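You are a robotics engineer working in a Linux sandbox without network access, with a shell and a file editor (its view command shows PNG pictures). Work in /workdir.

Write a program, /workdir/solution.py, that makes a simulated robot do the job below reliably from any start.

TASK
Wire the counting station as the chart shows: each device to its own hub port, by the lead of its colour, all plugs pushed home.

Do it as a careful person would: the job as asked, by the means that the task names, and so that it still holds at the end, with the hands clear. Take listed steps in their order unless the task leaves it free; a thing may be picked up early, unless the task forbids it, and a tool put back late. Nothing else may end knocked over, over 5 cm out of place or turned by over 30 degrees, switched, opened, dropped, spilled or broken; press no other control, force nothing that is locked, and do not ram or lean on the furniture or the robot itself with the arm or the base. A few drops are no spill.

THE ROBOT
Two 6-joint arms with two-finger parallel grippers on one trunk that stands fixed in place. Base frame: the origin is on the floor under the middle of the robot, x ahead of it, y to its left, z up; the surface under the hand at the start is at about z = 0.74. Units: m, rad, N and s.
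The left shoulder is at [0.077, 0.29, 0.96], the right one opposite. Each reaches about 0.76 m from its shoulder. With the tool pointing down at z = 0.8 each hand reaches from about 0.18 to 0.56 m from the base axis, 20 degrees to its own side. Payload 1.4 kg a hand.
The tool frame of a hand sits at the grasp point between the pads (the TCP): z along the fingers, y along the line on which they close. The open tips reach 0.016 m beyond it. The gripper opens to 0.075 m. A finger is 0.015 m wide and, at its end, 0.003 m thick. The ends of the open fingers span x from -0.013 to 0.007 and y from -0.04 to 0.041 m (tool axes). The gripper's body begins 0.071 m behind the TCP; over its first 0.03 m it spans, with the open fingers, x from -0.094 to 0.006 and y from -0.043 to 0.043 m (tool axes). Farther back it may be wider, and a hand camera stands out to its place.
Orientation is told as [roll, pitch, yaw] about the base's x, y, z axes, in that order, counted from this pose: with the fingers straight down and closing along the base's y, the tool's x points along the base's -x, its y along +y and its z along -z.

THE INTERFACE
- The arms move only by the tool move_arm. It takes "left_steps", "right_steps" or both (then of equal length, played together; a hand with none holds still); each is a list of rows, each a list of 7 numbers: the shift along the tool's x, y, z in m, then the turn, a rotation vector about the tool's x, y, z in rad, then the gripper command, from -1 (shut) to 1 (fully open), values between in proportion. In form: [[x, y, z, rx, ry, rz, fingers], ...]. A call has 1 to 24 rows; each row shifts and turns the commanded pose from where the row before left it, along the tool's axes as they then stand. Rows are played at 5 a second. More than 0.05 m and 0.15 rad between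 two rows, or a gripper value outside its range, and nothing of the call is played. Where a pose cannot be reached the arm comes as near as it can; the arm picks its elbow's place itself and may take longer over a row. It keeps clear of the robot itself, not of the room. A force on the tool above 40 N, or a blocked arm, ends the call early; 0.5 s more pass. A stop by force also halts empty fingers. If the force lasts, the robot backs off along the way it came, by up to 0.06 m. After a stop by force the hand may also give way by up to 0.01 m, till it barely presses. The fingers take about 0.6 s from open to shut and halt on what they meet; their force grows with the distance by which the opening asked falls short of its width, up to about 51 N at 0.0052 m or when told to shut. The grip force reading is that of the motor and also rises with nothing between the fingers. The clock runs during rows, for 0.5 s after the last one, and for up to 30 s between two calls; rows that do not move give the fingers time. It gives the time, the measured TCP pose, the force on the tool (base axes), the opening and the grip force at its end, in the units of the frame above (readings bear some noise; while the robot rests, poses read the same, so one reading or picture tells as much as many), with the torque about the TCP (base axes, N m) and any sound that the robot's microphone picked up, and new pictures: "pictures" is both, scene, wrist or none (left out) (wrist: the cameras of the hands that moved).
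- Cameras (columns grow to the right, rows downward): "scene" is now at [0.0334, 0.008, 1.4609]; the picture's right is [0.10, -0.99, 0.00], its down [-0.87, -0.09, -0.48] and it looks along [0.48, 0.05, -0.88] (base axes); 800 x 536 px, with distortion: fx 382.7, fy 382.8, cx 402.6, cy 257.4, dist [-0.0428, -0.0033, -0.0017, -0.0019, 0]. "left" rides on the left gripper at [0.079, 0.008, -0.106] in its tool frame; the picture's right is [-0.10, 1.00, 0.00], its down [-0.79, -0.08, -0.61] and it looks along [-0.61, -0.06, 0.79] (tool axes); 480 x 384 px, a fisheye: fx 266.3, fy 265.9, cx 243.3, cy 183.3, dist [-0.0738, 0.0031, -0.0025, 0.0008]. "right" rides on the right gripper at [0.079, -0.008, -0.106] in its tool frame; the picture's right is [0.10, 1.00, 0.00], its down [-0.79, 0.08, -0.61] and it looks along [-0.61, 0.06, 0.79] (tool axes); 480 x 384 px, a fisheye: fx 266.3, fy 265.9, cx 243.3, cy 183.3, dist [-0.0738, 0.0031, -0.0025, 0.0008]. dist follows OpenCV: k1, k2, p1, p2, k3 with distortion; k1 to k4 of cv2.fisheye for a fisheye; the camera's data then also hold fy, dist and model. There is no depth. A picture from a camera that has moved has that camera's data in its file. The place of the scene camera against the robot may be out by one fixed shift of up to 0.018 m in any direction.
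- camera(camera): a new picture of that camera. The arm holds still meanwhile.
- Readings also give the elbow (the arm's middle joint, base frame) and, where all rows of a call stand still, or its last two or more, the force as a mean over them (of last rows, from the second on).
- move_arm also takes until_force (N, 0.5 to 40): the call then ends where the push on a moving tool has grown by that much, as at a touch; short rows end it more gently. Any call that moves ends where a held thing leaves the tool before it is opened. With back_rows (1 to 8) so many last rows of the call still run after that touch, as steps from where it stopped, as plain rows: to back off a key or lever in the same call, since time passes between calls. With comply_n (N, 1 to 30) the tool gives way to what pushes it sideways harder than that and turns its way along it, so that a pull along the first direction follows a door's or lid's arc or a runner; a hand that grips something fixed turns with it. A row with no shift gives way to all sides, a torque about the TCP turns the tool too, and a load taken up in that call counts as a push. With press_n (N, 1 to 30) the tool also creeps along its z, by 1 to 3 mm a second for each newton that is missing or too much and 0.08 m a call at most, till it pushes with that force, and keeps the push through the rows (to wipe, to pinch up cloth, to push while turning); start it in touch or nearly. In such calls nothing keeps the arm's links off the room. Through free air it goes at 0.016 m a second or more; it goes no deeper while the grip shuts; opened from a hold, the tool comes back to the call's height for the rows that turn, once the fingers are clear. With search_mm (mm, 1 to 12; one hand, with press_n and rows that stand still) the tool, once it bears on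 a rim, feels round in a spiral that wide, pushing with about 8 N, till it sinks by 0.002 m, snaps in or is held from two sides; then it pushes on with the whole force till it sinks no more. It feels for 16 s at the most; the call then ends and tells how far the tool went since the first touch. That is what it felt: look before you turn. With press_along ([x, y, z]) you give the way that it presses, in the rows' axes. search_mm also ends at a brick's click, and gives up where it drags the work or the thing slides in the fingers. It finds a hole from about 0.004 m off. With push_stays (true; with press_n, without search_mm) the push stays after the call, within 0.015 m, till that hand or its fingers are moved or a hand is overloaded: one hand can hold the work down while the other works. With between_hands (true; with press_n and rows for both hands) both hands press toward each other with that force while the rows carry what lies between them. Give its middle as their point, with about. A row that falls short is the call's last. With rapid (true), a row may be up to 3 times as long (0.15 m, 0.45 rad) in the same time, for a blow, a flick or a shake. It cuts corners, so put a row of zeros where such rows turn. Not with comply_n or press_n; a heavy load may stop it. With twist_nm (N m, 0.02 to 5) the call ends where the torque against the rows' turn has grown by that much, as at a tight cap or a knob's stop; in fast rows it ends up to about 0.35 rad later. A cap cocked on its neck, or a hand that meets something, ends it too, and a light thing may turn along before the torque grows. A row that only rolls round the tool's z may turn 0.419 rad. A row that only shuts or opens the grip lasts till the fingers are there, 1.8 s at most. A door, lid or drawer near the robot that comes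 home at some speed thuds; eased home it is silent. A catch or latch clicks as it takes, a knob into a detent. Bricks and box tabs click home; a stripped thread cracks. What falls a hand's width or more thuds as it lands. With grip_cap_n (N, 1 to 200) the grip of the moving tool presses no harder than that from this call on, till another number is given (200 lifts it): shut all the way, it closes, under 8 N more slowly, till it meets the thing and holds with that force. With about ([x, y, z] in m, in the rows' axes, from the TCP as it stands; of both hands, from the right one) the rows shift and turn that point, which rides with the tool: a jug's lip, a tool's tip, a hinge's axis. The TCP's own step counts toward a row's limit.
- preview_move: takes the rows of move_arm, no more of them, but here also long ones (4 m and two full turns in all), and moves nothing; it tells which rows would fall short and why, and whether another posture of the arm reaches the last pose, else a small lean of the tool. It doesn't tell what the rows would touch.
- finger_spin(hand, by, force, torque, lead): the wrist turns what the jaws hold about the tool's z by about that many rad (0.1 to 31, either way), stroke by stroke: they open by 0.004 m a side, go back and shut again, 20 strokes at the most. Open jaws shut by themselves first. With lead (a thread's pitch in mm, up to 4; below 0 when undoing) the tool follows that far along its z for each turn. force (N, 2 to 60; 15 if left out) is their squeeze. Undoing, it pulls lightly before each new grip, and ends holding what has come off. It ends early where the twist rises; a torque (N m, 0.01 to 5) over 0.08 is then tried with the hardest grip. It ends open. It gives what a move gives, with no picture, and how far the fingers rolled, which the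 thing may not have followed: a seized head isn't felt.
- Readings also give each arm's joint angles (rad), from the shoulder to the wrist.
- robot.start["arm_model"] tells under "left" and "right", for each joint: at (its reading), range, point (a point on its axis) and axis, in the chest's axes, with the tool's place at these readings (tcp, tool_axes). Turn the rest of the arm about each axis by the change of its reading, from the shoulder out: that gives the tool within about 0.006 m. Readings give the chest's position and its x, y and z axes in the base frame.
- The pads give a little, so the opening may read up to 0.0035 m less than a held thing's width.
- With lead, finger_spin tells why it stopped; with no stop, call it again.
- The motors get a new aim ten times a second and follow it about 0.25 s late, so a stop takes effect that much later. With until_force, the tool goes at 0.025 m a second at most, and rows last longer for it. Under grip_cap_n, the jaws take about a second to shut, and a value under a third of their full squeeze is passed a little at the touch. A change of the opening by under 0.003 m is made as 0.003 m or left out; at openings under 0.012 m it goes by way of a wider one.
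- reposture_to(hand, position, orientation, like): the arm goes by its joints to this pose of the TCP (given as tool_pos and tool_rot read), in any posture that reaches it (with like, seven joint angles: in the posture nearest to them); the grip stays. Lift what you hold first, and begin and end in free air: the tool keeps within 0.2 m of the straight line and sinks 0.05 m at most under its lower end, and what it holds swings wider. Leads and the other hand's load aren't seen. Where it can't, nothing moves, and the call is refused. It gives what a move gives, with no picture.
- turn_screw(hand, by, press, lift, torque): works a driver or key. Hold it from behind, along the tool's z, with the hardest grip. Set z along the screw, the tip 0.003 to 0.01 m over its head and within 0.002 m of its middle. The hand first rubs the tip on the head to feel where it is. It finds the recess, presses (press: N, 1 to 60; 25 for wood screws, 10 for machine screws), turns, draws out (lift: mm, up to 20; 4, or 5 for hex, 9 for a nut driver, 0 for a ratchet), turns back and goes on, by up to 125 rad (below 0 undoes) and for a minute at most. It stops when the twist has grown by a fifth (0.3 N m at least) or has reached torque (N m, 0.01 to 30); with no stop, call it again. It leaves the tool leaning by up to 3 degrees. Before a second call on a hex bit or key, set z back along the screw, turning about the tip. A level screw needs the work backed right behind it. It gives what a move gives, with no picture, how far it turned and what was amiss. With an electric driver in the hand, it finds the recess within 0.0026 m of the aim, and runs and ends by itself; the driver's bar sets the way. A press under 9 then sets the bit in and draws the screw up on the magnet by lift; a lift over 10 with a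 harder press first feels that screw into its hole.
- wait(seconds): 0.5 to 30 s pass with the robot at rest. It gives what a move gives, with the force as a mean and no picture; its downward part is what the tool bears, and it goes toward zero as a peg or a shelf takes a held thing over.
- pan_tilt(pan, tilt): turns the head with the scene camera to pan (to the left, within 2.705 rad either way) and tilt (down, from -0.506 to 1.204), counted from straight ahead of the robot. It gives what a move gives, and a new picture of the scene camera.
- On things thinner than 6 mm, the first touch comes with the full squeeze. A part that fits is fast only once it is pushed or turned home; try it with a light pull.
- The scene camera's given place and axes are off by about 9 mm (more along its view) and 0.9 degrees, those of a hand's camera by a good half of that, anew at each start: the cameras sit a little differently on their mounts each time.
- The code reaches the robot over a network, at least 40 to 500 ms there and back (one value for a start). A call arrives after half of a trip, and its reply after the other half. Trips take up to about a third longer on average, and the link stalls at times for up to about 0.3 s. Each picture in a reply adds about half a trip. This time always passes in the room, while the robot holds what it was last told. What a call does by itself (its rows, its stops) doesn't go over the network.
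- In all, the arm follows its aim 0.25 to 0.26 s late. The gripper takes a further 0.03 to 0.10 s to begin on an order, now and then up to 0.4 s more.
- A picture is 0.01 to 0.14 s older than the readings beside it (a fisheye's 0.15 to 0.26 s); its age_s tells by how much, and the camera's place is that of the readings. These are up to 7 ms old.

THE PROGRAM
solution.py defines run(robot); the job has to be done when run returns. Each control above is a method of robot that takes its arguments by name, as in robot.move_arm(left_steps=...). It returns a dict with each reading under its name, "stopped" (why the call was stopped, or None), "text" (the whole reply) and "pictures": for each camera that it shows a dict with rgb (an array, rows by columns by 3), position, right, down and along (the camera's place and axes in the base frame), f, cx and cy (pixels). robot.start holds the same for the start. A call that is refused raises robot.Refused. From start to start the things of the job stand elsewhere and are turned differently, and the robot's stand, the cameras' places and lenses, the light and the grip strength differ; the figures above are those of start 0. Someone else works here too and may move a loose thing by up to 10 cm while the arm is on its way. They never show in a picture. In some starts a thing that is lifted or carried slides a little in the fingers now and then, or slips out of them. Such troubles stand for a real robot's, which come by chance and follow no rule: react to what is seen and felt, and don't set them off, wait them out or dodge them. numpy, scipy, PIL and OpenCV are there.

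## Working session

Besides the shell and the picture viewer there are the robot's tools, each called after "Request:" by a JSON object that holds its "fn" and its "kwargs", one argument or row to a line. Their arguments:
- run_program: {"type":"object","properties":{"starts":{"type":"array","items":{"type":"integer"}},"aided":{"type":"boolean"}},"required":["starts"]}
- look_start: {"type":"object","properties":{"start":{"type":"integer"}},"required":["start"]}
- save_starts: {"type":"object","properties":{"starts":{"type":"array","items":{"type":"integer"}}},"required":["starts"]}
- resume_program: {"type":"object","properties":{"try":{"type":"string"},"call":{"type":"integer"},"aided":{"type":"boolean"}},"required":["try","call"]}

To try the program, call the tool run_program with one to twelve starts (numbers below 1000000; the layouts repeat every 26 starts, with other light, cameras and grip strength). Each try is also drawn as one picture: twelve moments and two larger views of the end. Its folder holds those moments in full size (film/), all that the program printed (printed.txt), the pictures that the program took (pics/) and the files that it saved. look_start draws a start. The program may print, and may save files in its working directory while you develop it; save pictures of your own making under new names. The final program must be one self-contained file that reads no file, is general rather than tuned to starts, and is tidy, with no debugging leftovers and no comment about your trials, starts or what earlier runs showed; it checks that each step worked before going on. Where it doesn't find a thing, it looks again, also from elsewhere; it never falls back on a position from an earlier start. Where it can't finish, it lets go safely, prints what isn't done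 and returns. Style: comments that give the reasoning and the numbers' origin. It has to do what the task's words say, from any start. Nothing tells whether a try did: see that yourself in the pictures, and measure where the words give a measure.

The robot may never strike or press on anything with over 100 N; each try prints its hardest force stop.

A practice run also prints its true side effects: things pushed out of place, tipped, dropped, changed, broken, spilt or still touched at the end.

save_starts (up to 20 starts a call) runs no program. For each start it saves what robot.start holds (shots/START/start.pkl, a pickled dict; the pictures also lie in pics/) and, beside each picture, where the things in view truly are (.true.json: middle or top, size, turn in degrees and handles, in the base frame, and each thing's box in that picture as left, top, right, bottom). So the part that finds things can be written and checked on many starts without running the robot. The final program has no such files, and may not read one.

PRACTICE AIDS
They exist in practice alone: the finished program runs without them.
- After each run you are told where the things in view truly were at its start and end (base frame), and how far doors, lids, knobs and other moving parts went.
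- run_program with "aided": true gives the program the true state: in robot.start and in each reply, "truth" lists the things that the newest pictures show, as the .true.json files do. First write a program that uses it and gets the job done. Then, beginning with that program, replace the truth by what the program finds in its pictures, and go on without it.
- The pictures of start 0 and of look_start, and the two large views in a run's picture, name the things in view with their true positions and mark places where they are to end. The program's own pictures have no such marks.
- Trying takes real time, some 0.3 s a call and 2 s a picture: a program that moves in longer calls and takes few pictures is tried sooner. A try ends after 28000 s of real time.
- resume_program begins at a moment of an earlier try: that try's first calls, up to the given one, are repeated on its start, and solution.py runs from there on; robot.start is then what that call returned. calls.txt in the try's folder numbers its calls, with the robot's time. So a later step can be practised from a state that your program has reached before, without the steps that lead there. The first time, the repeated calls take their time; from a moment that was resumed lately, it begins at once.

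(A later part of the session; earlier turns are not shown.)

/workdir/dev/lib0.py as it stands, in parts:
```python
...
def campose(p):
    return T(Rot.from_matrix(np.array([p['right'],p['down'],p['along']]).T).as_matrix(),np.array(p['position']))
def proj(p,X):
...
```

View /workdir/tmp/m.png

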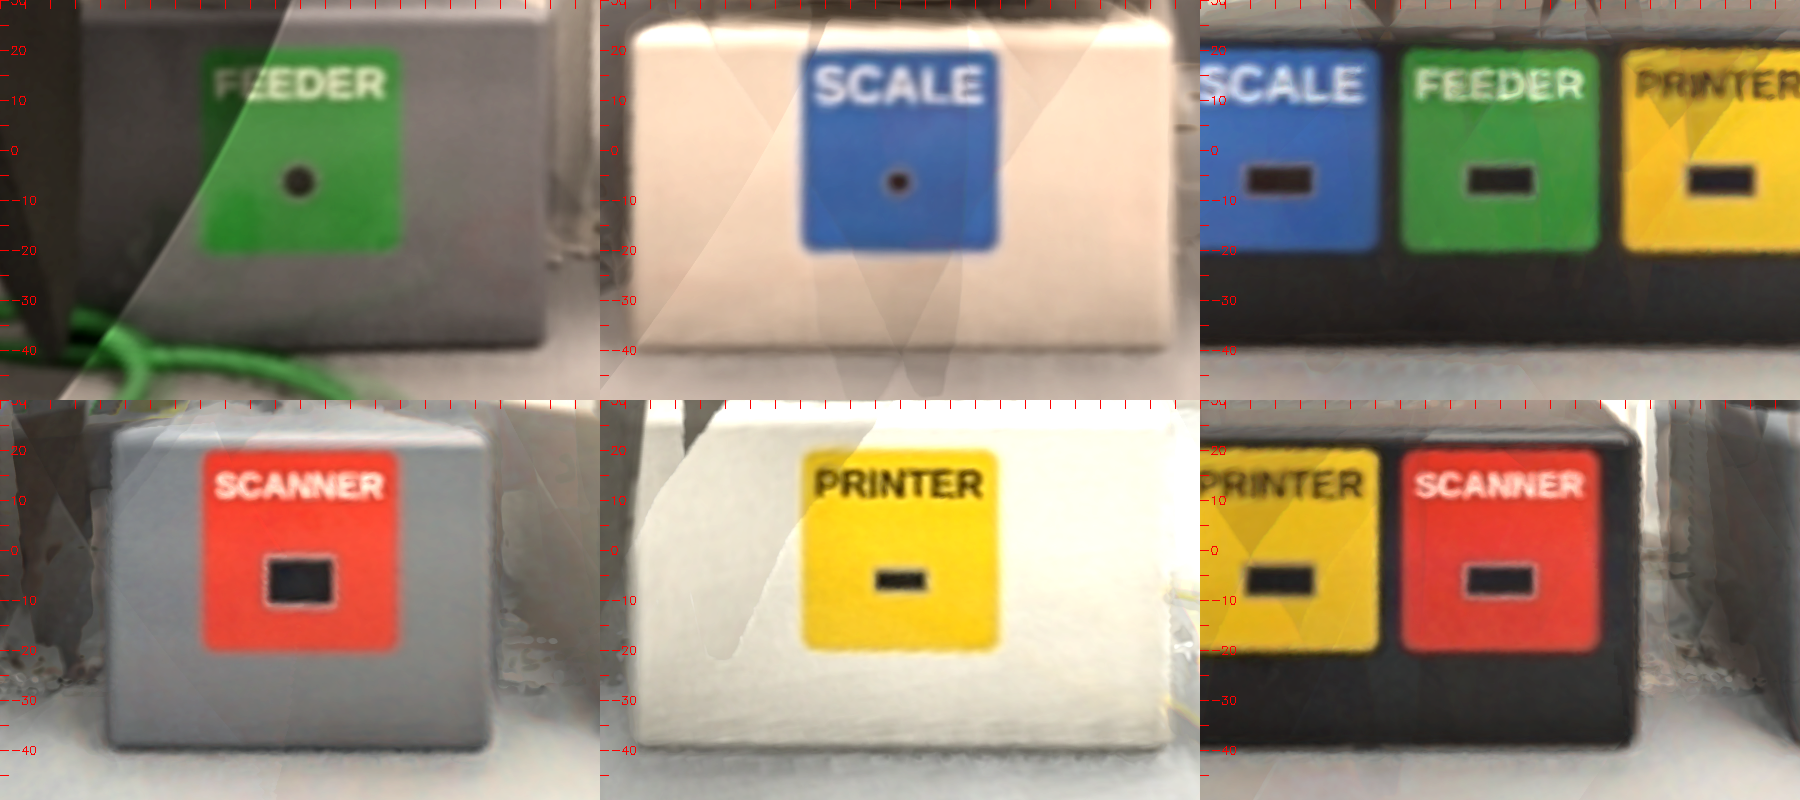

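```bash
cd /workdir; cat > dev/p1_base.py <<'EOF'
import cv2
import numpy as np
from scipy.ndimage import map_coordinates
from scipy.spatial.transform import Rotation

# ---------------------------------------------------------------------------
# The station. Its frame lies on the table under the middle of the hub's front:
# x runs into the devices, y to the left, z up. The devices are bolted down with
# their fronts in one plane. Sizes are measured from rectified hand pictures.
# ---------------------------------------------------------------------------
TABLE_Z = 0.74
LABEL_SIZE = 0.040      # each port sits in a square label of its lead's colour
LABEL_Z = 0.040         # height of a label's middle
PORT_Z = 0.034          # height of a port's middle
PORTS = [               # name, y, the plug that it takes
    ("feeder", 0.3167, "barrel"), ("scale", 0.1805, "jack"),
    ("hub", 0.066, "flat"), ("hub", 0.022, "flat"),
    ("hub", -0.022, "flat"), ("hub", -0.066, "flat"),
    ("scanner", -0.1648, "square"), ("printer", -0.2897, "slim")]
HUES = {"red": (-28, 20), "yellow": (33, 72), "green": (88, 168), "blue": (192, 255)}


class Trouble(Exception):
    """A step did not work; the caller may try it afresh."""


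# ---------------------------------------------------------------------------
# Poses: 4 x 4 matrices. A twist is a shift followed by a rotation vector.
# ---------------------------------------------------------------------------
def turn(vector):
    return cv2.Rodrigues(np.asarray(vector, float))[0]


def rotvec(matrix):
    return Rotation.from_matrix(matrix).as_rotvec()


def pose(rotation=np.eye(3), place=(0, 0, 0)):
    out = np.eye(4)
    out[:3, :3], out[:3, 3] = rotation, place
    return out


def shift(x, y, z):
    return pose(place=(x, y, z))


def inverse(frame):
    return pose(frame[:3, :3].T, -frame[:3, :3].T @ frame[:3, 3])


def apply(frame, points):
    return np.asarray(points, float) @ frame[:3, :3].T + frame[:3, 3]


def twist_pose(twist):
    return pose(turn(twist[3:]), twist[:3])


def pose_twist(frame):
    return np.r_[frame[:3, 3], rotvec(frame[:3, :3])]


def euler(roll, pitch, yaw):
    return turn([0, 0, yaw]) @ turn([0, pitch, 0]) @ turn([roll, 0, 0])


def hand_axes(roll, pitch, yaw):
    return euler(roll, pitch, yaw) @ np.diag([-1.0, 1.0, -1.0])


def heading(frame):
    return np.arctan2(frame[1, 0], frame[0, 0])


def wrap(angle):
    return (angle + np.pi) % (2 * np.pi) - np.pi


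def unit(vectors):
    return vectors / (np.linalg.norm(vectors, axis=-1, keepdims=True) + 1e-12)


# ---------------------------------------------------------------------------
# Pictures
# ---------------------------------------------------------------------------
def sample(image, pixels):
    """Bilinear values of a one-channel image; 0 outside of it."""
    return map_coordinates(image, [pixels[..., 1], pixels[..., 0]], order=1)


class View:
    """One picture with its lens, its colour masks and its camera's pose."""

    def __init__(self, picture):
        self.lens = picture
        axes = np.array([picture["right"], picture["down"], picture["along"]]).T
        self.told = pose(Rotation.from_matrix(axes).as_matrix(), picture["position"])
        self.pose = self.told
        rgb = picture["rgb"].astype(np.float32)
        # Most of what is in view is grey, which gives the camera's colour cast.
        top, low = rgb.max(2), rgb.min(2)
        grey = rgb[(top > 60) & (top < 240) & (top - low < 0.3 * top)]
        if len(grey):
            rgb /= np.median(grey / grey.mean(1, keepdims=True), axis=0)
        self.rgb = rgb
        smooth = cv2.GaussianBlur(rgb, (0, 0), 0.6)
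        hue, saturation, self.value = cv2.split(cv2.cvtColor(smooth / 255, cv2.COLOR_RGB2HSV))
        vivid = (saturation > 0.36) & (saturation * self.value > 0.085)
        self.masks = {colour: (vivid & ((hue - a) % 360 < b - a)).astype(np.float32)
                      for colour, (a, b) in HUES.items()}

    def pixels(self, points):
        """Where points given in the camera's own frame appear."""
        lens, (x, y, z) = self.lens, np.moveaxis(np.asarray(points, float), -1, 0)
        d = lens["dist"]
        if lens["model"] == "fisheye":
            radius = np.hypot(x, y) + 1e-12
            angle = np.arctan2(radius, z)
            scale = angle * np.polyval([d[3], d[2], d[1], d[0], 1], np.minimum(angle, 1.6) ** 2) / radius
            u, v = x * scale, y * scale
        else:
            x, y = x / z, y / z
            r2 = np.minimum(x * x + y * y, 2.5)
            scale = np.polyval([d[4], d[1], d[0], 1], r2)
            u = x * scale + 2 * d[2] * x * y + d[3] * (r2 + 2 * x * x)
            v = y * scale + d[2] * (r2 + 2 * y * y) + 2 * d[3] * x * y
        return np.stack([lens["f"] * u + lens["cx"], lens["fy"] * v + lens["cy"]], -1)

    def project(self, points):
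        return self.pixels(apply(inverse(self.pose), points))

    def on_level(self, pixels, height):
        """The points at that height which these pixels show."""
        lens = self.lens
        matrix = np.array([[lens["f"], 0, lens["cx"]], [0, lens["fy"], lens["cy"]], [0, 0, 1]])
        undo = cv2.fisheye.undistortPoints if lens["model"] == "fisheye" else cv2.undistortPoints
        flat = undo(np.asarray(pixels, float).reshape(-1, 1, 2), matrix, np.array(lens["dist"], float))
        rays = np.c_[flat[:, 0], np.ones(len(flat))] @ self.pose[:3, :3].T
        return self.pose[:3, 3] + rays * (height - self.pose[2, 3]) / rays[:, 2:]

    def sees(self, pixels, margin=3):
        rows, columns = self.value.shape
        return np.all((pixels > margin) & (pixels < [columns - 1 - margin, rows - 1 - margin]), axis=-1)

    def edges(self, mask, pixels, normals, reach):
        """How far along each normal the mask ends, to a part of a pixel; NaN for no edge."""
        steps = np.arange(-reach - 1, reach + 1.01, 0.5)
        inside = sample(mask, pixels[:, None] + steps[:, None] * normals[:, None]) > 0.5
        distance = np.where(inside[:, :-1] & ~inside[:, 1:], np.abs(steps[:-1]), np.inf)
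        coarse = steps[distance.argmin(1)]
        # The edge lies where the colour is half way from the inner to the outer one.
        fine = coarse[:, None] + np.arange(-2.25, 2.3, 0.25)
        line = pixels[:, None] + fine[..., None] * normals[:, None]
        colours = np.stack([sample(self.rgb[..., c], line) for c in range(3)], -1)
        contrast = colours[:, 0] - colours[:, -1]
        power = (contrast ** 2).sum(1)
        share = ((colours - colours[:, -1:]) * contrast[:, None]).sum(2) / (power[:, None] + 1e-6)
        found = fine[:, 0] + 0.25 * (np.clip(share, 0, 1).sum(1) - 0.5)
        good = np.isfinite(distance.min(1)) & (power > 20 ** 2) & self.sees(line[:, 0]) & self.sees(line[:, -1])
        return np.where(good, found, np.nan)


def slopes(function, steps):
    """Numerical Jacobian of a function of a vector at zero, and its value there."""
    value = function(np.zeros(len(steps)))
    return np.stack([(function(row) - value) / h for row, h in zip(np.diag(steps), steps)], -1), value


TWIST_STEPS = np.array([1e-5] * 3 + [1e-4] * 3)


# ---------------------------------------------------------------------------
# The labels, as marks that tell where a camera truly is
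# ---------------------------------------------------------------------------
class Station:
    def __init__(self, frame, colours):
        self.frame = frame          # in the robot's base frame, as the head camera has it
        self.colours = colours      # of the labels, in the order of PORTS
        along = np.linspace(-0.4, 0.4, 13)
        rim = [(t, s / 2, 0, s) for s in (1, -1) for t in along] + [(s / 2, t, s, 0) for s in (1, -1) for t in along]
        rim = np.array(rim)
        self.rims = [np.c_[0 * rim[:, 0], y + rim[:, 0] * LABEL_SIZE, LABEL_Z + rim[:, 1] * LABEL_SIZE]
                     for _, y, _ in PORTS]
        self.outward = np.c_[0 * rim[:, 0], rim[:, 2:]]

    def align(self, view):
        """Swing the camera until the labels fall on their colours; good to a few pixels."""
        masks = {colour: cv2.GaussianBlur(mask, (0, 0), 2) for colour, mask in view.masks.items()}
        rims = np.array(self.rims)[:, ::3]
        points = apply(inverse(view.pose), np.stack([rims - 0.006 * self.outward[::3],
                                                     rims + 0.006 * self.outward[::3]], 1))
        best = np.zeros(3)
        for spacing, count in ((0.03, (6, 6, 2)), (0.01, (3, 3, 5))):
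            grid = np.stack(np.meshgrid(*[np.arange(-n, n + 1) for n in count]), -1).reshape(-1, 3)
            swings = best + grid * spacing
            pixels = view.pixels(np.einsum("lspi,nij->lsnpj", points, Rotation.from_rotvec(swings).as_matrix()))
            score = sum(sample(masks[colour], at[0]).sum(1) - 0.5 * sample(masks[colour], at[1]).sum(1)
                        for colour, at in zip(self.colours, pixels))
            best = swings[score.argmax()]
        view.pose = view.pose @ pose(turn(best))

    def locate(self, view, doubt, hidden=None):
        """Fit view.pose to the labels' edges, given the covariance of its present value.

        Returns what the picture alone says about the pose (information matrix and
        gradient), and the number of edge points that agree.
        """
        expected, prior = view.pose, np.linalg.inv(doubt)
        spread = view.lens["f"] * np.sqrt(np.trace(doubt[:3, :3]) / 0.18 ** 2 + np.trace(doubt[3:, 3:]))
        if spread > 14:
            self.align(view)
        for reach in ((9, 6, 3, 2) if spread > 4 else (5, 3, 2)):
            points, targets, normals = [np.zeros((0, 3))], [np.zeros((0, 2))], [np.zeros((0, 2))]
            for colour, rim in zip(self.colours, self.rims):
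                pixels = view.project(rim)
                if np.ptp(pixels, axis=0).min() < 7 or not view.sees(pixels).any():
                    continue
                tangent = unit(view.project(rim + 1e-3 * np.cross(self.outward, [1, 0, 0])) - pixels)
                normal = tangent[:, ::-1] * [1, -1]
                normal *= np.sign(((pixels - pixels.mean(0)) * normal).sum(1))[:, None]
                found = view.edges(view.masks[colour], pixels, normal, reach)
                good = np.isfinite(found)
                if hidden is not None:
                    good &= sample(hidden, pixels) < 0.5
                points.append(rim[good])
                targets.append((pixels + found[:, None] * normal)[good])
                normals.append(normal[good])
            points, targets, normals = map(np.concatenate, (points, targets, normals))
            if len(points) < 20:
                view.pose = expected
                return np.zeros((6, 6)), np.zeros(6), 0
            for _ in range(3):
                jacobian, miss = slopes(lambda twist: (
                    (view.pixels(apply(inverse(view.pose @ twist_pose(twist)), points)) - targets) * normals).sum(1),
                    TWIST_STEPS)
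                # Neighbouring edge points err together, so each counts as good to 0.6 px only.
                weight = 1 / (1 + (miss / (0.25 * reach)) ** 2) / 0.6 ** 2
                information, gradient = jacobian.T @ (weight[:, None] * jacobian), jacobian.T @ (weight * miss)
                step = -np.linalg.solve(information + prior,
                                        gradient + prior @ pose_twist(inverse(expected) @ view.pose))
                view.pose = view.pose @ twist_pose(step)
        return information, gradient + information @ step, int((np.abs(miss) < 0.8).sum())


def find_station(view):
    """The station in a head picture: the row of label-sized patches with the ports' spacing."""
    patches = []
    for colour, mask in view.masks.items():
        solid = cv2.morphologyEx(cv2.morphologyEx(mask, cv2.MORPH_CLOSE, np.ones((3, 3))),
                                 cv2.MORPH_OPEN, np.ones((4, 4)))
        for outline in cv2.findContours(solid.astype(np.uint8), cv2.RETR_EXTERNAL, cv2.CHAIN_APPROX_NONE)[0]:
            points = view.on_level(outline[:, 0], TABLE_Z + LABEL_Z)[:, :2]
            if 0.025 < np.ptp(points[:, 1]) < 0.06 and np.ptp(points[:, 0]) < 0.06:
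                patches.append((colour, (points.min(0) + points.max(0)) / 2))
    places = np.array([place for _, place in patches]).reshape(-1, 2)
    offsets = np.array([y for _, y, _ in PORTS])
    best = (np.inf, None, None)
    for place in places:
        for offset in offsets:
            for yaw in np.arange(-0.4, 0.41, 0.02):
                left = np.array([-np.sin(yaw), np.cos(yaw)])
                gaps = np.linalg.norm((place + np.outer(offsets - offset, left))[:, None] - places, axis=2)
                cost = np.minimum(gaps.min(1), 0.02).sum()
                if cost < best[0]:
                    best = (cost, pose(euler(0, 0, yaw), [*(place - offset * left), TABLE_Z]), gaps)
    _, frame, gaps = best
    if frame is None or (gaps.min(1) < 0.016).sum() < 6:
        return None
    # A label's colour is the one that fills most of it, even if a lead runs across.
    view.pose = inverse(frame) @ view.told
    spots = np.stack(np.meshgrid([0], *[np.linspace(-0.012, 0.012, 7)] * 2), -1).reshape(-1, 3)
    colours = [max(HUES, key=lambda c: sample(view.masks[c], view.project(spots + [0, y, LABEL_Z])).sum())
               for y in offsets]
    if not sorted(colours[2:6]) == sorted(colours[:2] + colours[6:]) == sorted(HUES):
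        return None
    station = Station(frame, colours)
    station.locate(view, HEAD_DOUBT)
    return station


HEAD_DOUBT = np.diag([0.01] * 3 + [0.012] * 3) ** 2    # the head camera's told pose: about 1 cm and 0.7 degrees
EOF
cat > dev/p2_arm.py <<'EOF'


# ---------------------------------------------------------------------------
# An arm. Its readings are degrees off, mostly by a fixed error in each joint, by
# sag and by play. Every hand picture that shows labels refines a model of these
# errors, so that poses can be given and read in the station's frame.
# ---------------------------------------------------------------------------
JOINTS = [0, 1, 3, 4, 5, 6]     # the readings list seven; the third is a dummy
OPEN_WIDTH = 0.075
PLAY = 0.0025                   # half the play in the base joint, rad
OFFSETS, SAG, LAG, MOUNT, STAND = slice(0, 6), slice(6, 12), 12, slice(13, 19), slice(19, 25)
USUAL_ERRORS = np.r_[np.zeros(6), 0, 0.012, 0.008, 0.03, 0, 0, PLAY, np.zeros(12)]
ERROR_SPREAD = np.r_[0.015, 0.015, 0.015, 0.05, 0.05, 0.07,         # joint zeros, rad
                     1e-6, 0.01, 0.01, 0.06, 0.06, 0.06,            # sag, rad for each m of lever
                     0.001,                                         # play
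                     [0.004] * 3, [0.006] * 3,                      # hand camera on its mount
                     0.015, 0.015, 0.002, 0.002, 0.002, 0.015]      # robot against the station
JOINT_SCATTER = np.array([0.001, 0.0007, 0.001, 0.002, 0.002, 0.002])   # what the model leaves, rad
FINGERTIP = np.array([0.005, 0.039, 0.016])     # an open finger's corner that the hand camera sees last


def twists_at(frame, axes, points):
    """Columns: how the frame moves, in its own axes, for a turn about each of these lines."""
    back = frame[:3, :3].T
    return np.vstack([back @ np.cross(axes, frame[:3, 3] - points).T, back @ axes.T])


class Arm:
    def __init__(self, robot, side, log):
        self.robot, self.side = robot, side
        self.sign = 1 if side == "left" else -1
        model, start = robot.start["arm_model"][side], robot.start
        chest = pose(np.array(start["chest axes"], float).T, start["chest position"])
        self.home = np.array(model["at"])[JOINTS]
        self.limits = np.array(model["range"])[JOINTS]
        self.points = apply(chest, np.array(model["point"])[JOINTS])
        self.axes = unit(np.array(model["axis"])[JOINTS] @ chest[:3, :3].T)
        self.tool = chest @ pose(Rotation.from_matrix(np.array(model["tool_axes"]).T).as_matrix(), model["tcp"])
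        self.errors = USUAL_ERRORS.copy()
        self.covariance = np.diag(ERROR_SPREAD ** 2)
        self.sightings, self.tip_sightings = [], []
        self.station = None
        self.base = np.eye(4)       # the base frame in the station's
        self.local = np.eye(4)      # what the last picture showed beyond the model
        self.joints, self.slack = self.home, 0.0
        self.note(start)
        self.command = self.read
        self.opening = self.width
        self.log = log

    # -- kinematics ---------------------------------------------------------
    def chain(self, joints):
        """The tool's pose in the base frame, and the joints' axes and points."""
        frame, axes, points = np.eye(4), [], []
        for axis, point, angle in zip(self.axes, self.points, joints - self.home):
            axes.append(frame[:3, :3] @ axis)
            points.append(apply(frame, point))
            rotation = turn(axis * angle)
            frame = frame @ pose(rotation, point - rotation @ point)
        return frame @ self.tool, np.array(axes), np.array(points)

    def true_chain(self, joints, slack):
        """As chain, with the errors and in the station's frame; also each joint's lever for sag."""
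        tool, axes, points = self.chain(joints)
        down, hand = [0, 0, -1], apply(tool, [-0.035, 0, -0.11])
        levers = (axes * np.cross(hand - points, down)).sum(1)
        levers[:3] += (axes[:3] * np.cross(points[3] - points[:3], down)).sum(1)
        true = joints + self.errors[OFFSETS] + self.errors[SAG] * levers
        true[0] -= self.errors[LAG] * slack
        stand = twist_pose(self.errors[STAND]) @ self.base
        true_tool, axes, points = self.chain(true)
        return stand @ true_tool, axes @ stand[:3, :3].T, apply(stand, points), levers, tool

    def solve(self, goal, joints=None, margin=0.03):
        """Joint readings at which the tool truly is at the goal; None if it is out of reach."""
        joints = self.joints if joints is None else joints
        goal = inverse(self.local) @ goal
        for _ in range(40):
            tool, axes, points, _, _ = self.true_chain(joints, self.slack)
            miss = pose_twist(inverse(tool) @ goal)
            if np.abs(miss).max() < 5e-5:
                return joints
            jacobian = twists_at(tool, axes, points)
            step = np.linalg.solve(jacobian.T @ jacobian + 1e-5 * np.eye(6), jacobian.T @ miss)
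            moved = np.clip(joints + step * min(1, 0.5 / np.abs(step).max()),
                            self.limits[:, 0] + margin, self.limits[:, 1] - margin)
            if np.abs(moved - joints).max() < 1e-5:
                break
            joints = moved
        return None

    def reaches(self, *goals, margin=0.08):
        joints = self.home
        for goal in goals:
            joints = self.solve(goal, joints, margin)
            if joints is None:
                return False
        return True

    # -- readings -----------------------------------------------------------
    def note(self, reply):
        side = self.side
        joints = np.array(reply[side + "_joint angles"])[JOINTS]
        self.slack = np.clip(self.slack + (joints[0] - self.joints[0]) / PLAY, -1, 1)
        self.joints = joints
        self.read = pose(hand_axes(*reply[side + "_tool_rot"]), reply[side + "_tool_pos"])
        self.width = reply[side + "_width"]
        self.force = self.base[:3, :3] @ reply[side + "_force"]

    @property
    def pose(self):
        true, _, _, _, told = self.true_chain(self.joints, self.slack)
        return self.local @ true @ inverse(told) @ self.read

    def camera_model(self, joints, slack, told_camera):
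        """The camera's modelled pose, its Jacobian in the errors, and the scatter around it."""
        true, axes, points, levers, told = self.true_chain(joints, slack)
        camera = true @ inverse(told) @ told_camera @ twist_pose(self.errors[MOUNT])
        by_joint = twists_at(camera, axes, points)
        jacobian = np.c_[by_joint, by_joint * levers, -slack * by_joint[:, 0], np.eye(6),
                         np.vstack([camera[:3, :3].T, np.zeros((3, 3))]),
                         twists_at(camera, np.eye(3), np.zeros((3, 3)))]
        scatter = (by_joint * JOINT_SCATTER ** 2) @ by_joint.T + np.diag([2e-4] * 3 + [5e-4] * 3) ** 2
        return camera, jacobian, scatter

    def look(self, reply=None, hidden=None):
        """A hand picture, located against the labels. The model learns from it."""
        reply = reply or self.robot.camera(camera=self.side)
        view = View(reply["pictures"][self.side])
        state = (self.joints, self.slack, view.told)
        self.told_mount = inverse(self.read) @ view.told
        view.pose, jacobian, scatter = self.camera_model(*state)
        doubt = jacobian @ self.covariance @ jacobian.T + scatter
        information, gradient, view.marks = self.station.locate(view, doubt, hidden and hidden(view))
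        if view.marks >= 25:
            keep = np.eye(6) - information @ np.linalg.inv(information + np.linalg.inv(scatter))
            self.sightings.append((state, view.pose, keep @ information, keep @ gradient))
            self.calibrate()
            self.local = view.pose @ inverse(self.camera_model(*state)[0])
        else:
            view.pose = self.local @ self.camera_model(*state)[0]
        self.log("look", self, view)
        return view

    @property
    def mount(self):
        """The camera in the tool's frame."""
        return self.told_mount @ twist_pose(self.errors[MOUNT])

    def note_fingertips(self, view):
        """Find the open fingers' ends against the table: they tie the camera to the tool."""
        tips = FINGERTIP * [[1, 1, 1], [1, -1, 1]]
        to_camera, found = inverse(self.mount), []
        for tip in tips:
            expected, behind = view.pixels(apply(to_camera, [tip, tip - [0, 0, 0.01]]))
            ahead = unit(expected - behind)
            grid = np.stack(np.meshgrid(*[np.arange(-30, 30, 0.25)] * 2), -1)
            pixels = expected + grid[..., :1] * ahead + grid[..., 1:] * ahead[::-1] * [1, -1]
            value = sample(view.value, pixels)
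            dark, bright = np.percentile(value, 3), np.median(value[:, -40:])
            _, parts = cv2.connectedComponents((value < (dark + bright) / 2).astype(np.uint8))
            finger = (parts > 0) & (parts == np.bincount(parts[:, 0], minlength=2)[1:].argmax() + 1)
            widths = finger.sum(0)
            end = (widths > 4).sum()
            # A finger is a narrow wedge; anything else is dark background that merged with it.
            if bright < 1.7 * dark or not 30 < end < 225 or not 12 < widths[end - 16] < 44:
                return False
            rows, _ = np.nonzero(finger[:, end - 16:end])
            found.append(pixels[int(round(rows.mean())), end])
        self.tip_sightings.append((view, self.told_mount, tips, np.array(found)))
        self.calibrate()
        return True

    def calibrate(self):
        """Least squares of the arm's errors over all pictures so far."""
        for _ in range(3 if len(self.sightings) < 8 else 1):
            information = np.diag(ERROR_SPREAD ** -2.0)
            gradient = information @ (self.errors - USUAL_ERRORS)
            for state, seen, weight, slope in self.sightings:
                camera, jacobian, _ = self.camera_model(*state)
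                miss = pose_twist(inverse(seen) @ camera)
                trust = 1 / (1 + miss @ weight @ miss / 30)     # pictures in contact or amiss count less
                information += trust * jacobian.T @ weight @ jacobian
                gradient += trust * jacobian.T @ (weight @ miss + slope)
            for view, told_mount, tips, found in self.tip_sightings:
                jacobian, miss = slopes(lambda twist: (view.pixels(apply(
                    inverse(told_mount @ twist_pose(self.errors[MOUNT] + twist)), tips)) - found).ravel() / 0.8,
                    TWIST_STEPS)
                information[MOUNT, MOUNT] += jacobian.T @ jacobian
                gradient[MOUNT] += jacobian.T @ miss
            self.covariance = np.linalg.inv(information)
            self.errors = self.errors - self.covariance @ gradient

    # -- motion -------------------------------------------------------------
    def play(self, rows, picture=False, **options):
        """Send rows of (shift, turn) at the present opening, and follow the commanded pose."""
        grip = float(np.clip(2 * self.opening / OPEN_WIDTH - 1, -1, 1))
        for first in range(0, len(rows), 24):
            part, last = rows[first:first + 24], first + 24 >= len(rows)
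            reply = self.robot.move_arm(**{self.side + "_steps": [[*map(float, row), grip] for row in part]},
                                        pictures="wrist" if picture and last else "none", **options)
            self.note(reply)
            for row in part:
                self.command = self.command @ twist_pose(np.asarray(row, float))
            self.log("move", self, reply)
            # After a stop, or where the robot steered by force, it goes on from where it is.
            if reply["stopped"] or "press_n" in options or "comply_n" in options:
                self.command = self.read
                break
        return reply

    def rows_to(self, commands, speed):
        rows, now = [], self.command
        for goal in commands:
            travel, swing = goal[:3, 3] - now[:3, 3], rotvec(now[:3, :3].T @ goal[:3, :3])
            count = int(max(np.linalg.norm(travel) / min(speed / 5, 0.048),
                            np.linalg.norm(swing) / min(speed * 0.9, 0.14)) + 1)
            for _ in range(count):
                rows.append(np.r_[now[:3, :3].T @ travel, swing] / count)
                now = now @ twist_pose(rows[-1])
        return rows

    def command_for(self, goal):
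        joints = self.solve(goal)
        if joints is None:
            joints = self.solve(goal, self.home)
        if joints is None:
            raise Trouble(f"the {self.side} hand cannot reach {goal[:3, 3].round(3)}")
        return self.chain(joints)[0]

    def move(self, *goals, speed=0.2, rest=0, picture=False, **options):
        """Go through true poses in straight lines; speed in m/s."""
        rows = self.rows_to([self.command_for(goal) for goal in goals], speed)
        return self.play(rows + [np.zeros(6)] * (rest + picture), picture, **options)

    def grip(self, opening, rest=1, **options):
        self.opening = opening
        return self.play([np.zeros(6)] * rest, **options)

    def settle(self, goal, tolerance=0.0006, tries=5):
        """Friction leaves the tool millimetres off: add what is missing to the command."""
        for _ in range(tries):
            miss = pose_twist(inverse(self.pose) @ goal)
            if np.linalg.norm(miss[:3]) < tolerance and np.linalg.norm(miss[3:]) < 0.02:
                return True
            self.play(self.rows_to([self.command @ twist_pose(0.8 * miss)], 0.05))
        return False

    def park(self):
        """Up and out to the side, clear of the head camera's view and of the other arm."""
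        self.local = np.eye(4)
        above = self.command.copy()
        above[2, 3] = max(above[2, 3], TABLE_Z + 0.17)
        aside = pose(hand_axes(0, -0.3, 0), [0.22, 0.47 * self.sign, TABLE_Z + 0.25])
        self.play(self.rows_to([above, aside], 0.24))
EOF
cat > dev/build.sh <<'EOF'
#!/bin/bash
cd /workdir/dev; cat p[0-9]_*.py > sol.py
EOF
chmod +x dev/build.sh; dev/build.sh
cat > tmp/t1.py <<'EOF'
import sys,pickle,time; sys.path.insert(0,'/workdir/dev')
from sol import *
np.set_printoptions(linewidth=200,suppress=True)
for run in sys.argv[1:]:
    st,log=pickle.load(open(run+'/log.pkl','rb'))
    class R: start=st
    v=View(log[1]['pictures']['scene']);t=time.time();S=find_station(v);print(time.time()-t,S.frame[:3,3],heading(S.frame),S.colours,pose_twist(inverse(inverse(S.frame)@v.told)@v.pose).round(4))
    for h in ('left','right'):
        a=Arm(R,h,lambda *a:None);a.station=S;a.base=inverse(S.frame)
        for n,r in enumerate(log):
            if 'cmd' not in r: continue
            a.note(r)
            if h in r['pictures']:
                a.local=np.eye(4);p0=a.pose;t=time.time();v=a.look(r);t=time.time()-t
                e=pose_twist(inverse(p0)@a.pose);ok=a.width>0.07 and a.note_fingertips(v)
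                print(h,n,v.marks,'innov',(e[:3]*1000).round(1),np.degrees(e[3:]).round(2),'%.2fs'%t,a.tip_sightings[-1][3].ravel().round(1) if ok else '')
        print(np.degrees(a.errors[:13]).round(2),(a.errors[13:]*1000).round(1))
EOF
python3 tmp/t1.py runs/004_start0 runs/004_start3
```

```text
0.19731855392456055 [0.46935556 0.01317602 0.74      ] 0.02000000000000035 ['green', 'blue', 'blue', 'green', 'yellow', 'red', 'red', 'yellow'] [ 0.026  -0.0117 -0.0107 -0.0184 -0.0284 -0.0026]
left 2 269 innov [-0.4  5.2 -1.3] [-2.   -0.5  -2.86] 0.10s 
left 3 174 innov [-4.5 -0.9  0.1] [ 0.24 -0.04 -0.14] 0.05s 
left 4 63 innov [ 2.7 -4.2 -2. ] [ 0.12 -0.21  0.02] 0.05s 
left 5 67 innov [-0.3  0.1  0.8] [ 0.24  0.18 -0.23] 0.05s 
left 6 81 innov [-1.4 -1.1 -0.1] [ 0.14 -0.13 -0.07] 0.04s 
left 7 228 innov [-2.3  0.6  0.9] [ 0.05 -0.02 -0.29] 0.05s 
left 8 247 innov [-1.9  3.2  2.8] [-1.03  0.23  0.33] 0.05s 
left 9 122 innov [-0.9  2.8  1.2] [-0.41 -0.04 -0.03] 0.04s [307.7 144.6 169.6 155.6]
left 10 144 innov [-0.1  1.2  0.2] [-0.39  0.11  0.03] 0.05s [308.3 145.2 169.4 155.7]
left 11 210 innov [-0.5 -0.   0.4] [-0.05 -0.13 -0.02] 0.05s [308.7 144.3 169.4 155.7]
left 12 287 innov [-0.6  0.5  0.3] [-0.29 -0.17  0.04] 0.05s 
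left 13 274 innov [-0.9  1.4  0.8] [-0.22 -0.04  0.15] 0.05s 
left 14 196 innov [-0.7  0.9  1. ] [-0.2  -0.02 -0.18] 0.04s 
left 15 202 innov [0.3 1.2 0.2] [-0.24  0.05  0.24] 0.05s 
left 16 245 innov [-0.3 -0.6  0.1] [ 0.08 -0.11  0.13] 0.04s 
left 17 333 innov [-0.5  0.4 -0.3] [-0.21 -0.14  0.09] 0.05s [277.2 139.  203.4 145.8]
left 18 317 innov [-1.7  0.2  0.4] [-0.1  -0.14  0.2 ] 0.05s 
left 19 231 innov [-1.3  2.9  0.8] [-0.52  0.14 -0.32] 0.05s 
left 20 192 innov [-0.1 -1.7  0.6] [ 0.01 -0.02  0.41] 0.05s [308.2 144.8 169.5 155.8]
left 21 276 innov [-1.5  0.8 -0.3] [-0.09 -0.18  0.  ] 0.04s 
left 22 316 innov [0.2 0.5 0.5] [-0.19 -0.05  0.02] 0.05s 
left 23 168 innov [-2.4 -3.9  0.9] [ 0.45 -0.37  0.32] 0.05s [308.2 144.7 169.4 155.8]
left 24 103 innov [-2.   1.   1.1] [-0.29  0.34 -0.77] 0.04s [308.  144.6 169.4 155.6]
left 25 245 innov [0.4 1.1 0.5] [-0.16  0.06  0.12] 0.05s 
left 26 269 innov [0.4 1.  0.1] [-0.15  0.03  0.07] 0.06s 
left 27 313 innov [0.2 1.  0.5] [-0.18  0.03  0.03] 0.05s 
left 28 325 innov [0.1 1.  0.5] [-0.15  0.   -0.  ] 0.05s 
[-0.54 -0.45 -0.08  1.91  2.26  2.13  0.    0.93 -0.08 -4.64 -7.23  0.05  0.19] [  4.2   3.3  -6.6  -6.9 -10.4  -6.8  14.4  -4.   -5.4   2.4 -14.2   8.5]
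right 30 291 innov [-7.4  2.6 -0. ] [-0.67 -2.79 -7.78] 0.08s [303.7 170.2 170.6 159.2]
right 31 208 innov [-1.3 -0.2 -0.1] [ 0.08 -0.13  0.02] 0.05s [304.1 170.9 170.3 159.3]
right 32 80 innov [0.6 0.3 0.5] [-0.01  0.37 -0.22] 0.04s [303.8 170.  170.4 159.1]
right 33 101 innov [ 0.1 -0.2  0. ] [ 0.21 -0.13 -0.18] 0.04s [304.  170.9 170.5 159.3]
right 34 152 innov [-0.7  0.3 -0.5] [ 0.03 -0.22  0.03] 0.04s [303.9 170.8 170.5 159.3]
right 35 252 innov [ 0.1 -0.3 -0.5] [0.03 0.12 0.02] 0.05s 
right 36 315 innov [-0.1 -0.5 -0.1] [ 0.29  0.14 -0.35] 0.05s 
right 37 193 innov [-0.6 -1.3  0.7] [0.25 0.03 0.03] 0.04s 
right 38 192 innov [ 0.5 -0.6 -0.3] [ 0.21  0.14 -0.12] 0.04s 
right 39 234 innov [ 0.2 -0.6 -0.1] [ 0.08  0.01 -0.07] 0.04s [303.7 169.8 170.4 159.7]
right 40 288 innov [ 0.2 -0.5  0.1] [ 0.14  0.03 -0.05] 0.05s 
right 41 296 innov [ 0.6 -1.1  0.3] [ 0.13  0.13 -0.28] 0.05s 
right 42 217 innov [ 0.  -0.8  0.7] [ 0.13  0.01 -0.05] 0.05s 
right 43 236 innov [ 0.9 -0.5 -0.2] [ 0.02  0.13 -0.22] 0.05s 
right 44 284 innov [ 0.3 -0.4  0.1] [ 0.04  0.02 -0.16] 0.05s 
right 45 346 innov [ 0.4 -0.1  0.2] [ 0.13  0.01 -0.06] 0.05s 
right 46 275 innov [ 1.  -0.2  0.2] [ 0.03  0.1  -0.26] 0.05s 
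right 47 230 innov [ 0.9 -0.4  1.3] [ 0.12  0.13 -0.2 ] 0.05s 
right 48 207 innov [0.9 0.1 0.1] [ 0.07  0.14 -0.24] 0.05s 
right 49 280 innov [ 0.2 -0.1  0.1] [ 0.03 -0.02 -0.06] 0.05s 
right 50 333 innov [ 0.2  0.2 -0.5] [ 0.01 -0.05  0.01] 0.05s 
right 51 202 innov [-0.7  1.2  0.4] [-0.08  0.17 -0.39] 0.05s [303.8 171.  170.6 159.4]
right 52 135 innov [-0.3  0.8  0.5] [-0.12  0.04  0.24] 0.05s [303.9 171.1 170.3 159.2]
right 53 277 innov [ 0.  -0.1  0.2] [ 0.07 -0.01 -0.1 ] 0.05s 
right 54 285 innov [ 0.2 -0.1  0.1] [ 0.04  0.02 -0.1 ] 0.06s 
right 55 329 innov [ 0.  -0.2  0.2] [ 0.08 -0.02 -0.06] 0.05s 
right 56 350 innov [ 0.1  0.  -0. ] [-0.    0.   -0.09] 0.05s 
right 61 205 innov [-0.1 -0.7  0.1] [ 0.14  0.11 -0.13] 0.05s [303.7 170.8 170.5 159. ]
[ 0.38 -0.67  0.38 -2.14 -0.44 -6.96  0.    0.71  0.67  2.63  1.3  -0.01  0.12] [  3.8  -4.6  -8.4  -0.2   2.   -5.1   8.1   3.7   0.5  -1.9 -11.1   7.7]
0.17293524742126465 [0.47066087 0.00537942 0.74      ] 3.3306690738754696e-16 ['green', 'blue', 'blue', 'green', 'yellow', 'red', 'red', 'yellow'] [ 0.0077 -0.0079 -0.0253 -0.0103 -0.0087 -0.0025]
left 2 303 innov [-6.8 -4.8 -1.9] [-0.3  -4.51  1.63] 0.09s [316.8 162.9 175.5 172.8]
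left 3 215 innov [-0.9  1.4  2.3] [-0.    0.13 -0.08] 0.05s 
left 4 80 innov [ 0.6 -0.8  0. ] [-0.    0.09  0.1 ] 0.04s 
left 5 100 innov [-0.2  0.8  0.6] [-0.35 -0.07  0.02] 0.04s [316.4 162.1 175.5 172.9]
left 6 123 innov [-1.3 -0.1 -0.2] [ 0.07 -0.21  0.04] 0.04s [316.5 162.4 175.7 173.4]
left 7 257 innov [-0.3  0.2 -0.4] [-0.13 -0.06 -0.02] 0.05s 
left 8 295 innov [-0.1  1.1  1. ] [-0.32  0.31  0.32] 0.05s 
left 9 187 innov [-0.   1.9  0.8] [-0.24  0.07 -0.03] 0.04s [316.5 162.5 175.5 172.7]
left 10 166 innov [0.8 0.8 0.1] [-0.19  0.21  0.08] 0.04s [316.4 162.1 175.8 172.8]
left 11 260 innov [-0.4 -0.4 -0.1] [ 0.03 -0.11  0.06] 0.04s 
left 12 333 innov [-0.2  0.5  0.2] [-0.32 -0.07  0.17] 0.05s 
left 13 304 innov [-0.1  0.7  0.3] [-0.08  0.03  0.22] 0.05s 
left 14 246 innov [-0.2  1.   0.8] [-0.2  -0.01 -0.03] 0.04s 
left 15 222 innov [0.3 0.3 0.3] [-0.15  0.08  0.26] 0.05s 
left 16 257 innov [-0.1  0.1 -0.3] [ 0.03 -0.04  0.14] 0.05s 
left 17 360 innov [-0.5  1.4  0.3] [-0.26 -0.04  0.07] 0.05s 
left 18 272 innov [ 0.2  0.3 -0.2] [-0.    0.02  0.24] 0.05s 
left 19 262 innov [0.  0.8 0.4] [-0.13 -0.04 -0.02] 0.05s 
left 20 217 innov [ 0.9 -0.   0.1] [-0.07  0.11  0.3 ] 0.05s 
left 21 269 innov [-0.1 -0.3 -0.3] [ 0.06 -0.05  0.18] 0.05s 
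left 22 329 innov [ 0.3 -0.3 -0.4] [-0.09 -0.07  0.27] 0.05s 
left 23 171 innov [ 0.2 -0.4  0.2] [-0.02  0.16  0.12] 0.05s 
left 24 128 innov [ 0.2 -1.4  0.3] [ 0.19  0.28 -0.41] 0.04s [316.4 162.2 175.3 173.3]
left 25 296 innov [0.8 0.9 0.2] [-0.07  0.12  0.03] 0.05s [316.2 161.2 206.3 165.7]
left 26 327 innov [0.1 0.9 0.3] [-0.12  0.02  0.08] 0.05s 
left 27 335 innov [0.6 0.5 0.2] [-0.03  0.1   0.11] 0.05s 
left 28 337 innov [0.5 0.6 0.2] [-0.05  0.09  0.09] 0.05s 
[-0.29 -0.3  -0.49 -2.79  0.13 -2.76  0.    0.66 -0.03 -2.35 -0.74  0.02  0.15] [ -2.   -6.5  -2.4  -0.   -2.9 -11.3  -2.1  -5.4  -3.2   4.7 -12.2   8.9]
right 30 257 innov [-6.2 -6.3  2.8] [ 2.67 -1.1  -0.07] 0.08s 
right 31 152 innov [-3.1  1.  -1.2] [ 0.16 -0.26  0.22] 0.04s [314.4 165.2 176.5 153.2]
right 32 64 innov [-0.1  0.8  0.9] [-0.28  0.35  0.  ] 0.04s [314.2 165.1 176.4 153.2]
right 33 85 innov [-0.4 -0.2 -0.1] [ 0.06 -0.17 -0.1 ] 0.04s [314.3 165.  176.7 151.7]
right 34 91 innov [-0.7  0.1 -0.3] [-0.01 -0.13 -0.08] 0.04s [314.4 165.5 176.5 153.1]
right 35 215 innov [-0.4 -0.4 -0.8] [ 0.05  0.01 -0.19] 0.05s [314.4 164.9 176.6 153. ]
right 36 272 innov [ 0.3 -2.1  0.5] [ 0.46  0.35 -0.44] 0.05s 
right 37 152 innov [-0.7 -0.8  1. ] [ 0.37  0.02 -0.07] 0.04s 
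right 38 171 innov [ 1.  -1.3 -0.2] [ 0.39  0.29 -0.14] 0.04s 
right 39 168 innov [ 0.5 -0.8 -0.2] [ 0.06  0.04 -0.13] 0.04s [309.6 164.7 176.7 153.3]
right 40 291 innov [ 0.5 -0.7 -0. ] [ 0.24  0.02 -0.29] 0.05s 
right 41 305 innov [ 1.2 -1.4 -0.1] [ 0.12  0.13 -0.41] 0.05s 
right 42 216 innov [ 0.3 -1.3  0.6] [ 0.19 -0.02 -0.14] 0.05s 
right 43 233 innov [ 0.9 -0.8 -0.1] [ 0.17  0.16 -0.38] 0.05s 
right 44 271 innov [1.8 0.  0. ] [ 0.04  0.13 -0.37] 0.05s 
right 45 302 innov [ 0.7 -0.5 -0.2] [ 0.18 -0.   -0.12] 0.05s 
right 46 299 innov [ 0.9 -0.3 -0.2] [ 0.05  0.03 -0.29] 0.05s 
right 47 233 innov [ 0.2 -0.6  0.9] [ 0.08  0.01 -0.02] 0.05s 
right 48 229 innov [ 0.4 -0.9 -0.6] [ 0.27  0.02 -0.35] 0.05s 
right 49 253 innov [-0.5 -0.5 -0.1] [ 0.06 -0.07 -0.08] 0.05s 
right 50 353 innov [ 0.4 -0.  -0.2] [ 0.11 -0.06 -0.08] 0.05s 
right 51 190 innov [-0.2  0.6  0.4] [ 0.09  0.26 -0.58] 0.05s [314.2 165.4 176.2 153.6]
right 52 127 innov [0.2 0.9 0.3] [-0.12  0.2   0.25] 0.05s [314.2 165.4 176.5 153.4]
right 53 271 innov [ 0.1 -0.2  0.4] [ 0.08  0.01 -0.16] 0.05s 
right 54 266 innov [ 0.1 -0.4  0.2] [ 0.11 -0.01 -0.11] 0.06s 
right 55 290 innov [-0.1 -0.6  0.2] [ 0.11 -0.03 -0.11] 0.05s 
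right 56 326 innov [-0.  -0.5  0. ] [ 0.08 -0.04 -0.1 ] 0.05s 
right 61 210 innov [ 0.2 -0.6  0.4] [ 0.16  0.25 -0.19] 0.05s 
[ 0.28 -0.66  0.41 -0.01  2.69  0.41  0.    0.86  0.63  4.06  1.65  0.01  0.14] [  0.1  -1.2  -3.2   1.2  -5.   -5.2  13.3   1.    0.1  -2.5 -15.3   8.2]
```

```bash
cd /workdir; cat > tmp/gfit.py <<'EOF'
import sys,pickle,time; sys.path.insert(0,'/workdir/dev')
from sol import *
import sol
np.set_printoptions(linewidth=200,suppress=True)
arms=[];pics=[]
for run in sys.argv[1:]:
    st,log=pickle.load(open(run+'/log.pkl','rb'))
    class R: start=st
    S=find_station(View(log[1]['pictures']['scene']))
    for h in ('left','right'):
        a=Arm(R,h,lambda *a:None);a.station=S;a.base=inverse(S.frame);arms.append(a)
        for n,r in enumerate(log):
            if 'cmd' not in r: continue
            a.note(r)
            if h in r['pictures']:
                v=a.look(r);O=[]
                for i,(colour,rim) in enumerate(zip(S.colours,S.rims)):
                    px=v.project(rim)
                    if np.ptp(px,axis=0).min()<15: continue
                    tg=unit(v.project(rim+1e-3*np.cross(S.outward,[1,0,0]))-px);nn=tg[:,::-1]*[1,-1];nn*=np.sign(((px-px.mean(0))*nn).sum(1))[:,None]
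                    f=v.edges(v.masks[colour],px,nn,2);g=np.isfinite(f)
                    O.append(np.c_[np.full(len(rim),i),rim,S.outward,px+f[:,None]*nn,nn][g])
                pics.append((len(arms)-1,(a.joints,a.slack,v.told),v,np.concatenate(O)))
# hyper: dw,dh,scale,tilt,edge bias, 4 dev y, 4 dev x ; per arm: 25 + f,cx,cy
NH=13;NA=28;hs=np.r_[1e-3,1e-3,0.03,0.02,0.3,[1e-3]*8]
hyp=np.zeros(NH);lens=np.zeros((len(arms),3));ls=np.array([0.01,2,2]);D=np.zeros((len(pics),6))
def res(O,v,C,hyp,ln):
    X=O[:,1:4].copy();i=O[:,0].astype(int);X[:,1]+=O[:,5]*hyp[0]/2;X[:,2]+=O[:,6]*hyp[1]/2
    X[:,1]+=np.r_[hyp[5:7],0,0,0,0,hyp[7:9]][i];X[:,0]+=np.r_[hyp[9:11],0,0,0,0,hyp[11:13]][i]+hyp[3]*(X[:,2]-0.04)
    X=(X-[0,0,0.04])*(1+hyp[2])+[0,0,0.04];c=np.array([v.lens['cx'],v.lens['cy']])
    u=(v.pixels(apply(inverse(C),X))-c)*(1+ln[0])+c+ln[1:]
    return ((u-O[:,7:9])*O[:,9:11]).sum(1)+hyp[4]
for a in arms: a.errors[19+2]=0
for it in range(8):
    N=NH+NA*len(arms);H=np.zeros((N,N));g=np.zeros(N);back=[];allr=[];dc=0
    H[:NH,:NH]+=np.diag(hs**-2.);g[:NH]+=hyp/hs**2
    for k,a in enumerate(arms):
        s=slice(NH+NA*k,NH+NA*k+NA);sp=np.r_[ERROR_SPREAD,ls].copy();sp[21]=0.002;H[s,s]+=np.diag(sp**-2.);g[s]+=np.r_[a.errors-USUAL_ERRORS,lens[k]]/sp**2
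    for j,(k,state,v,O) in enumerate(pics):
        a=arms[k];C,Jc,Sc=a.camera_model(*state);C=C@twist_pose(D[j])
        J,r=slopes(lambda z:res(O,v,C@twist_pose(z[:6]),hyp+z[6:6+NH],lens[k]+z[6+NH:]),np.r_[TWIST_STEPS,[1e-5]*NH,1e-5,1e-2,1e-2])
        w=1/(1+(r/(0.5 if it>2 else 4))**2)/0.5**2;allr.append(r)
        Jd=J[:,:6];Jg=np.c_[J[:,6:6+NH],Jd@Jc,J[:,6+NH:]];idx=np.r_[:NH,NH+NA*k:NH+NA*k+NA]
        Si=np.linalg.inv(Sc);Hdd=Jd.T@(w[:,None]*Jd)+Si;Hdg=Jd.T@(w[:,None]*Jg);gd=Jd.T@(w*r)+Si@D[j];dc+=D[j]@Si@D[j]
        H[np.ix_(idx,idx)]+=Jg.T@(w[:,None]*Jg)-Hdg.T@np.linalg.solve(Hdd,Hdg);g[idx]+=Jg.T@(w*r)-Hdg.T@np.linalg.solve(Hdd,gd);back.append((Hdd,Hdg,gd,idx))
    d=-np.linalg.solve(H,g);hyp+=d[:NH]
    for k,a in enumerate(arms): a.errors=a.errors+d[NH+NA*k:][:25];lens[k]+=d[NH+NA*k+25:][:3]
    for j,(Hdd,Hdg,gd,idx) in enumerate(back): D[j]-=np.linalg.solve(Hdd,gd+Hdg@d[idx])
print('med',np.median(abs(np.concatenate(allr))),'delta chi2/pic',dc/len(pics))
print('dw,dh,scale,tilt,bias,devy,devx',(hyp*1000).round(2));print('sd',(np.sqrt(np.diag(np.linalg.inv(H)))[:NH]*1000).round(2))
for k,a in enumerate(arms): print(np.degrees(a.errors[:13]).round(2),(a.errors[13:]*1000).round(1),lens[k].round(4))
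EOF
python3 tmp/gfit.py runs/004_start0 runs/004_start3
```

```text
med 0.17436154418096722 delta chi2/pic 2.197453048238529
dw,dh,scale,tilt,bias,devy,devx [ -0.36   0.71  -0.31  13.81 -85.69   0.46   0.09  -0.32  -0.98   0.52   0.51   0.54   0.76]
sd [ 0.03  0.03  0.58  1.55 12.95  0.11  0.05  0.04  0.09  0.11  0.05  0.05  0.09]
[-0.57  0.34 -0.28  1.75  2.03  2.48  0.    0.55 -0.14  1.45  4.48  0.03  0.14] [ 3.4  2.7 -2.5 -5.8  0.9 -1.  11.7 -3.1  0.4  1.9 -1.   7.8] [-0.0008  2.5038 -0.1667]
[ 0.27  0.11  0.13 -2.14 -0.54 -7.28  0.    0.49  0.38  1.76  4.32 -0.01  0.12] [ 5.3 -3.6 -8.1  2.9  1.8 -1.8  6.8  2.2  3.1 -1.8  2.2  5.9] [-0.0007  0.3889 -0.1849]
[-0.31  0.4  -0.82 -2.79 -0.12 -2.06  0.    0.27  0.19  0.52  5.64  0.01  0.12] [-0.7 -4.7 -0.9  1.  -1.3 -0.3 -3.4 -4.9 -1.4  4.6  1.2  8.6] [-0.0016  1.3477  0.0475]
[ 0.2   0.13  0.23 -0.05  2.57  0.2   0.    0.64  0.34  3.62  4.15  0.02  0.14] [ 1.  -0.3 -3.1  4.7 -4.2 -3.4 12.5  0.   3.3 -1.8 -2.2  7.6] [-0.001   0.5195 -0.0997]
```

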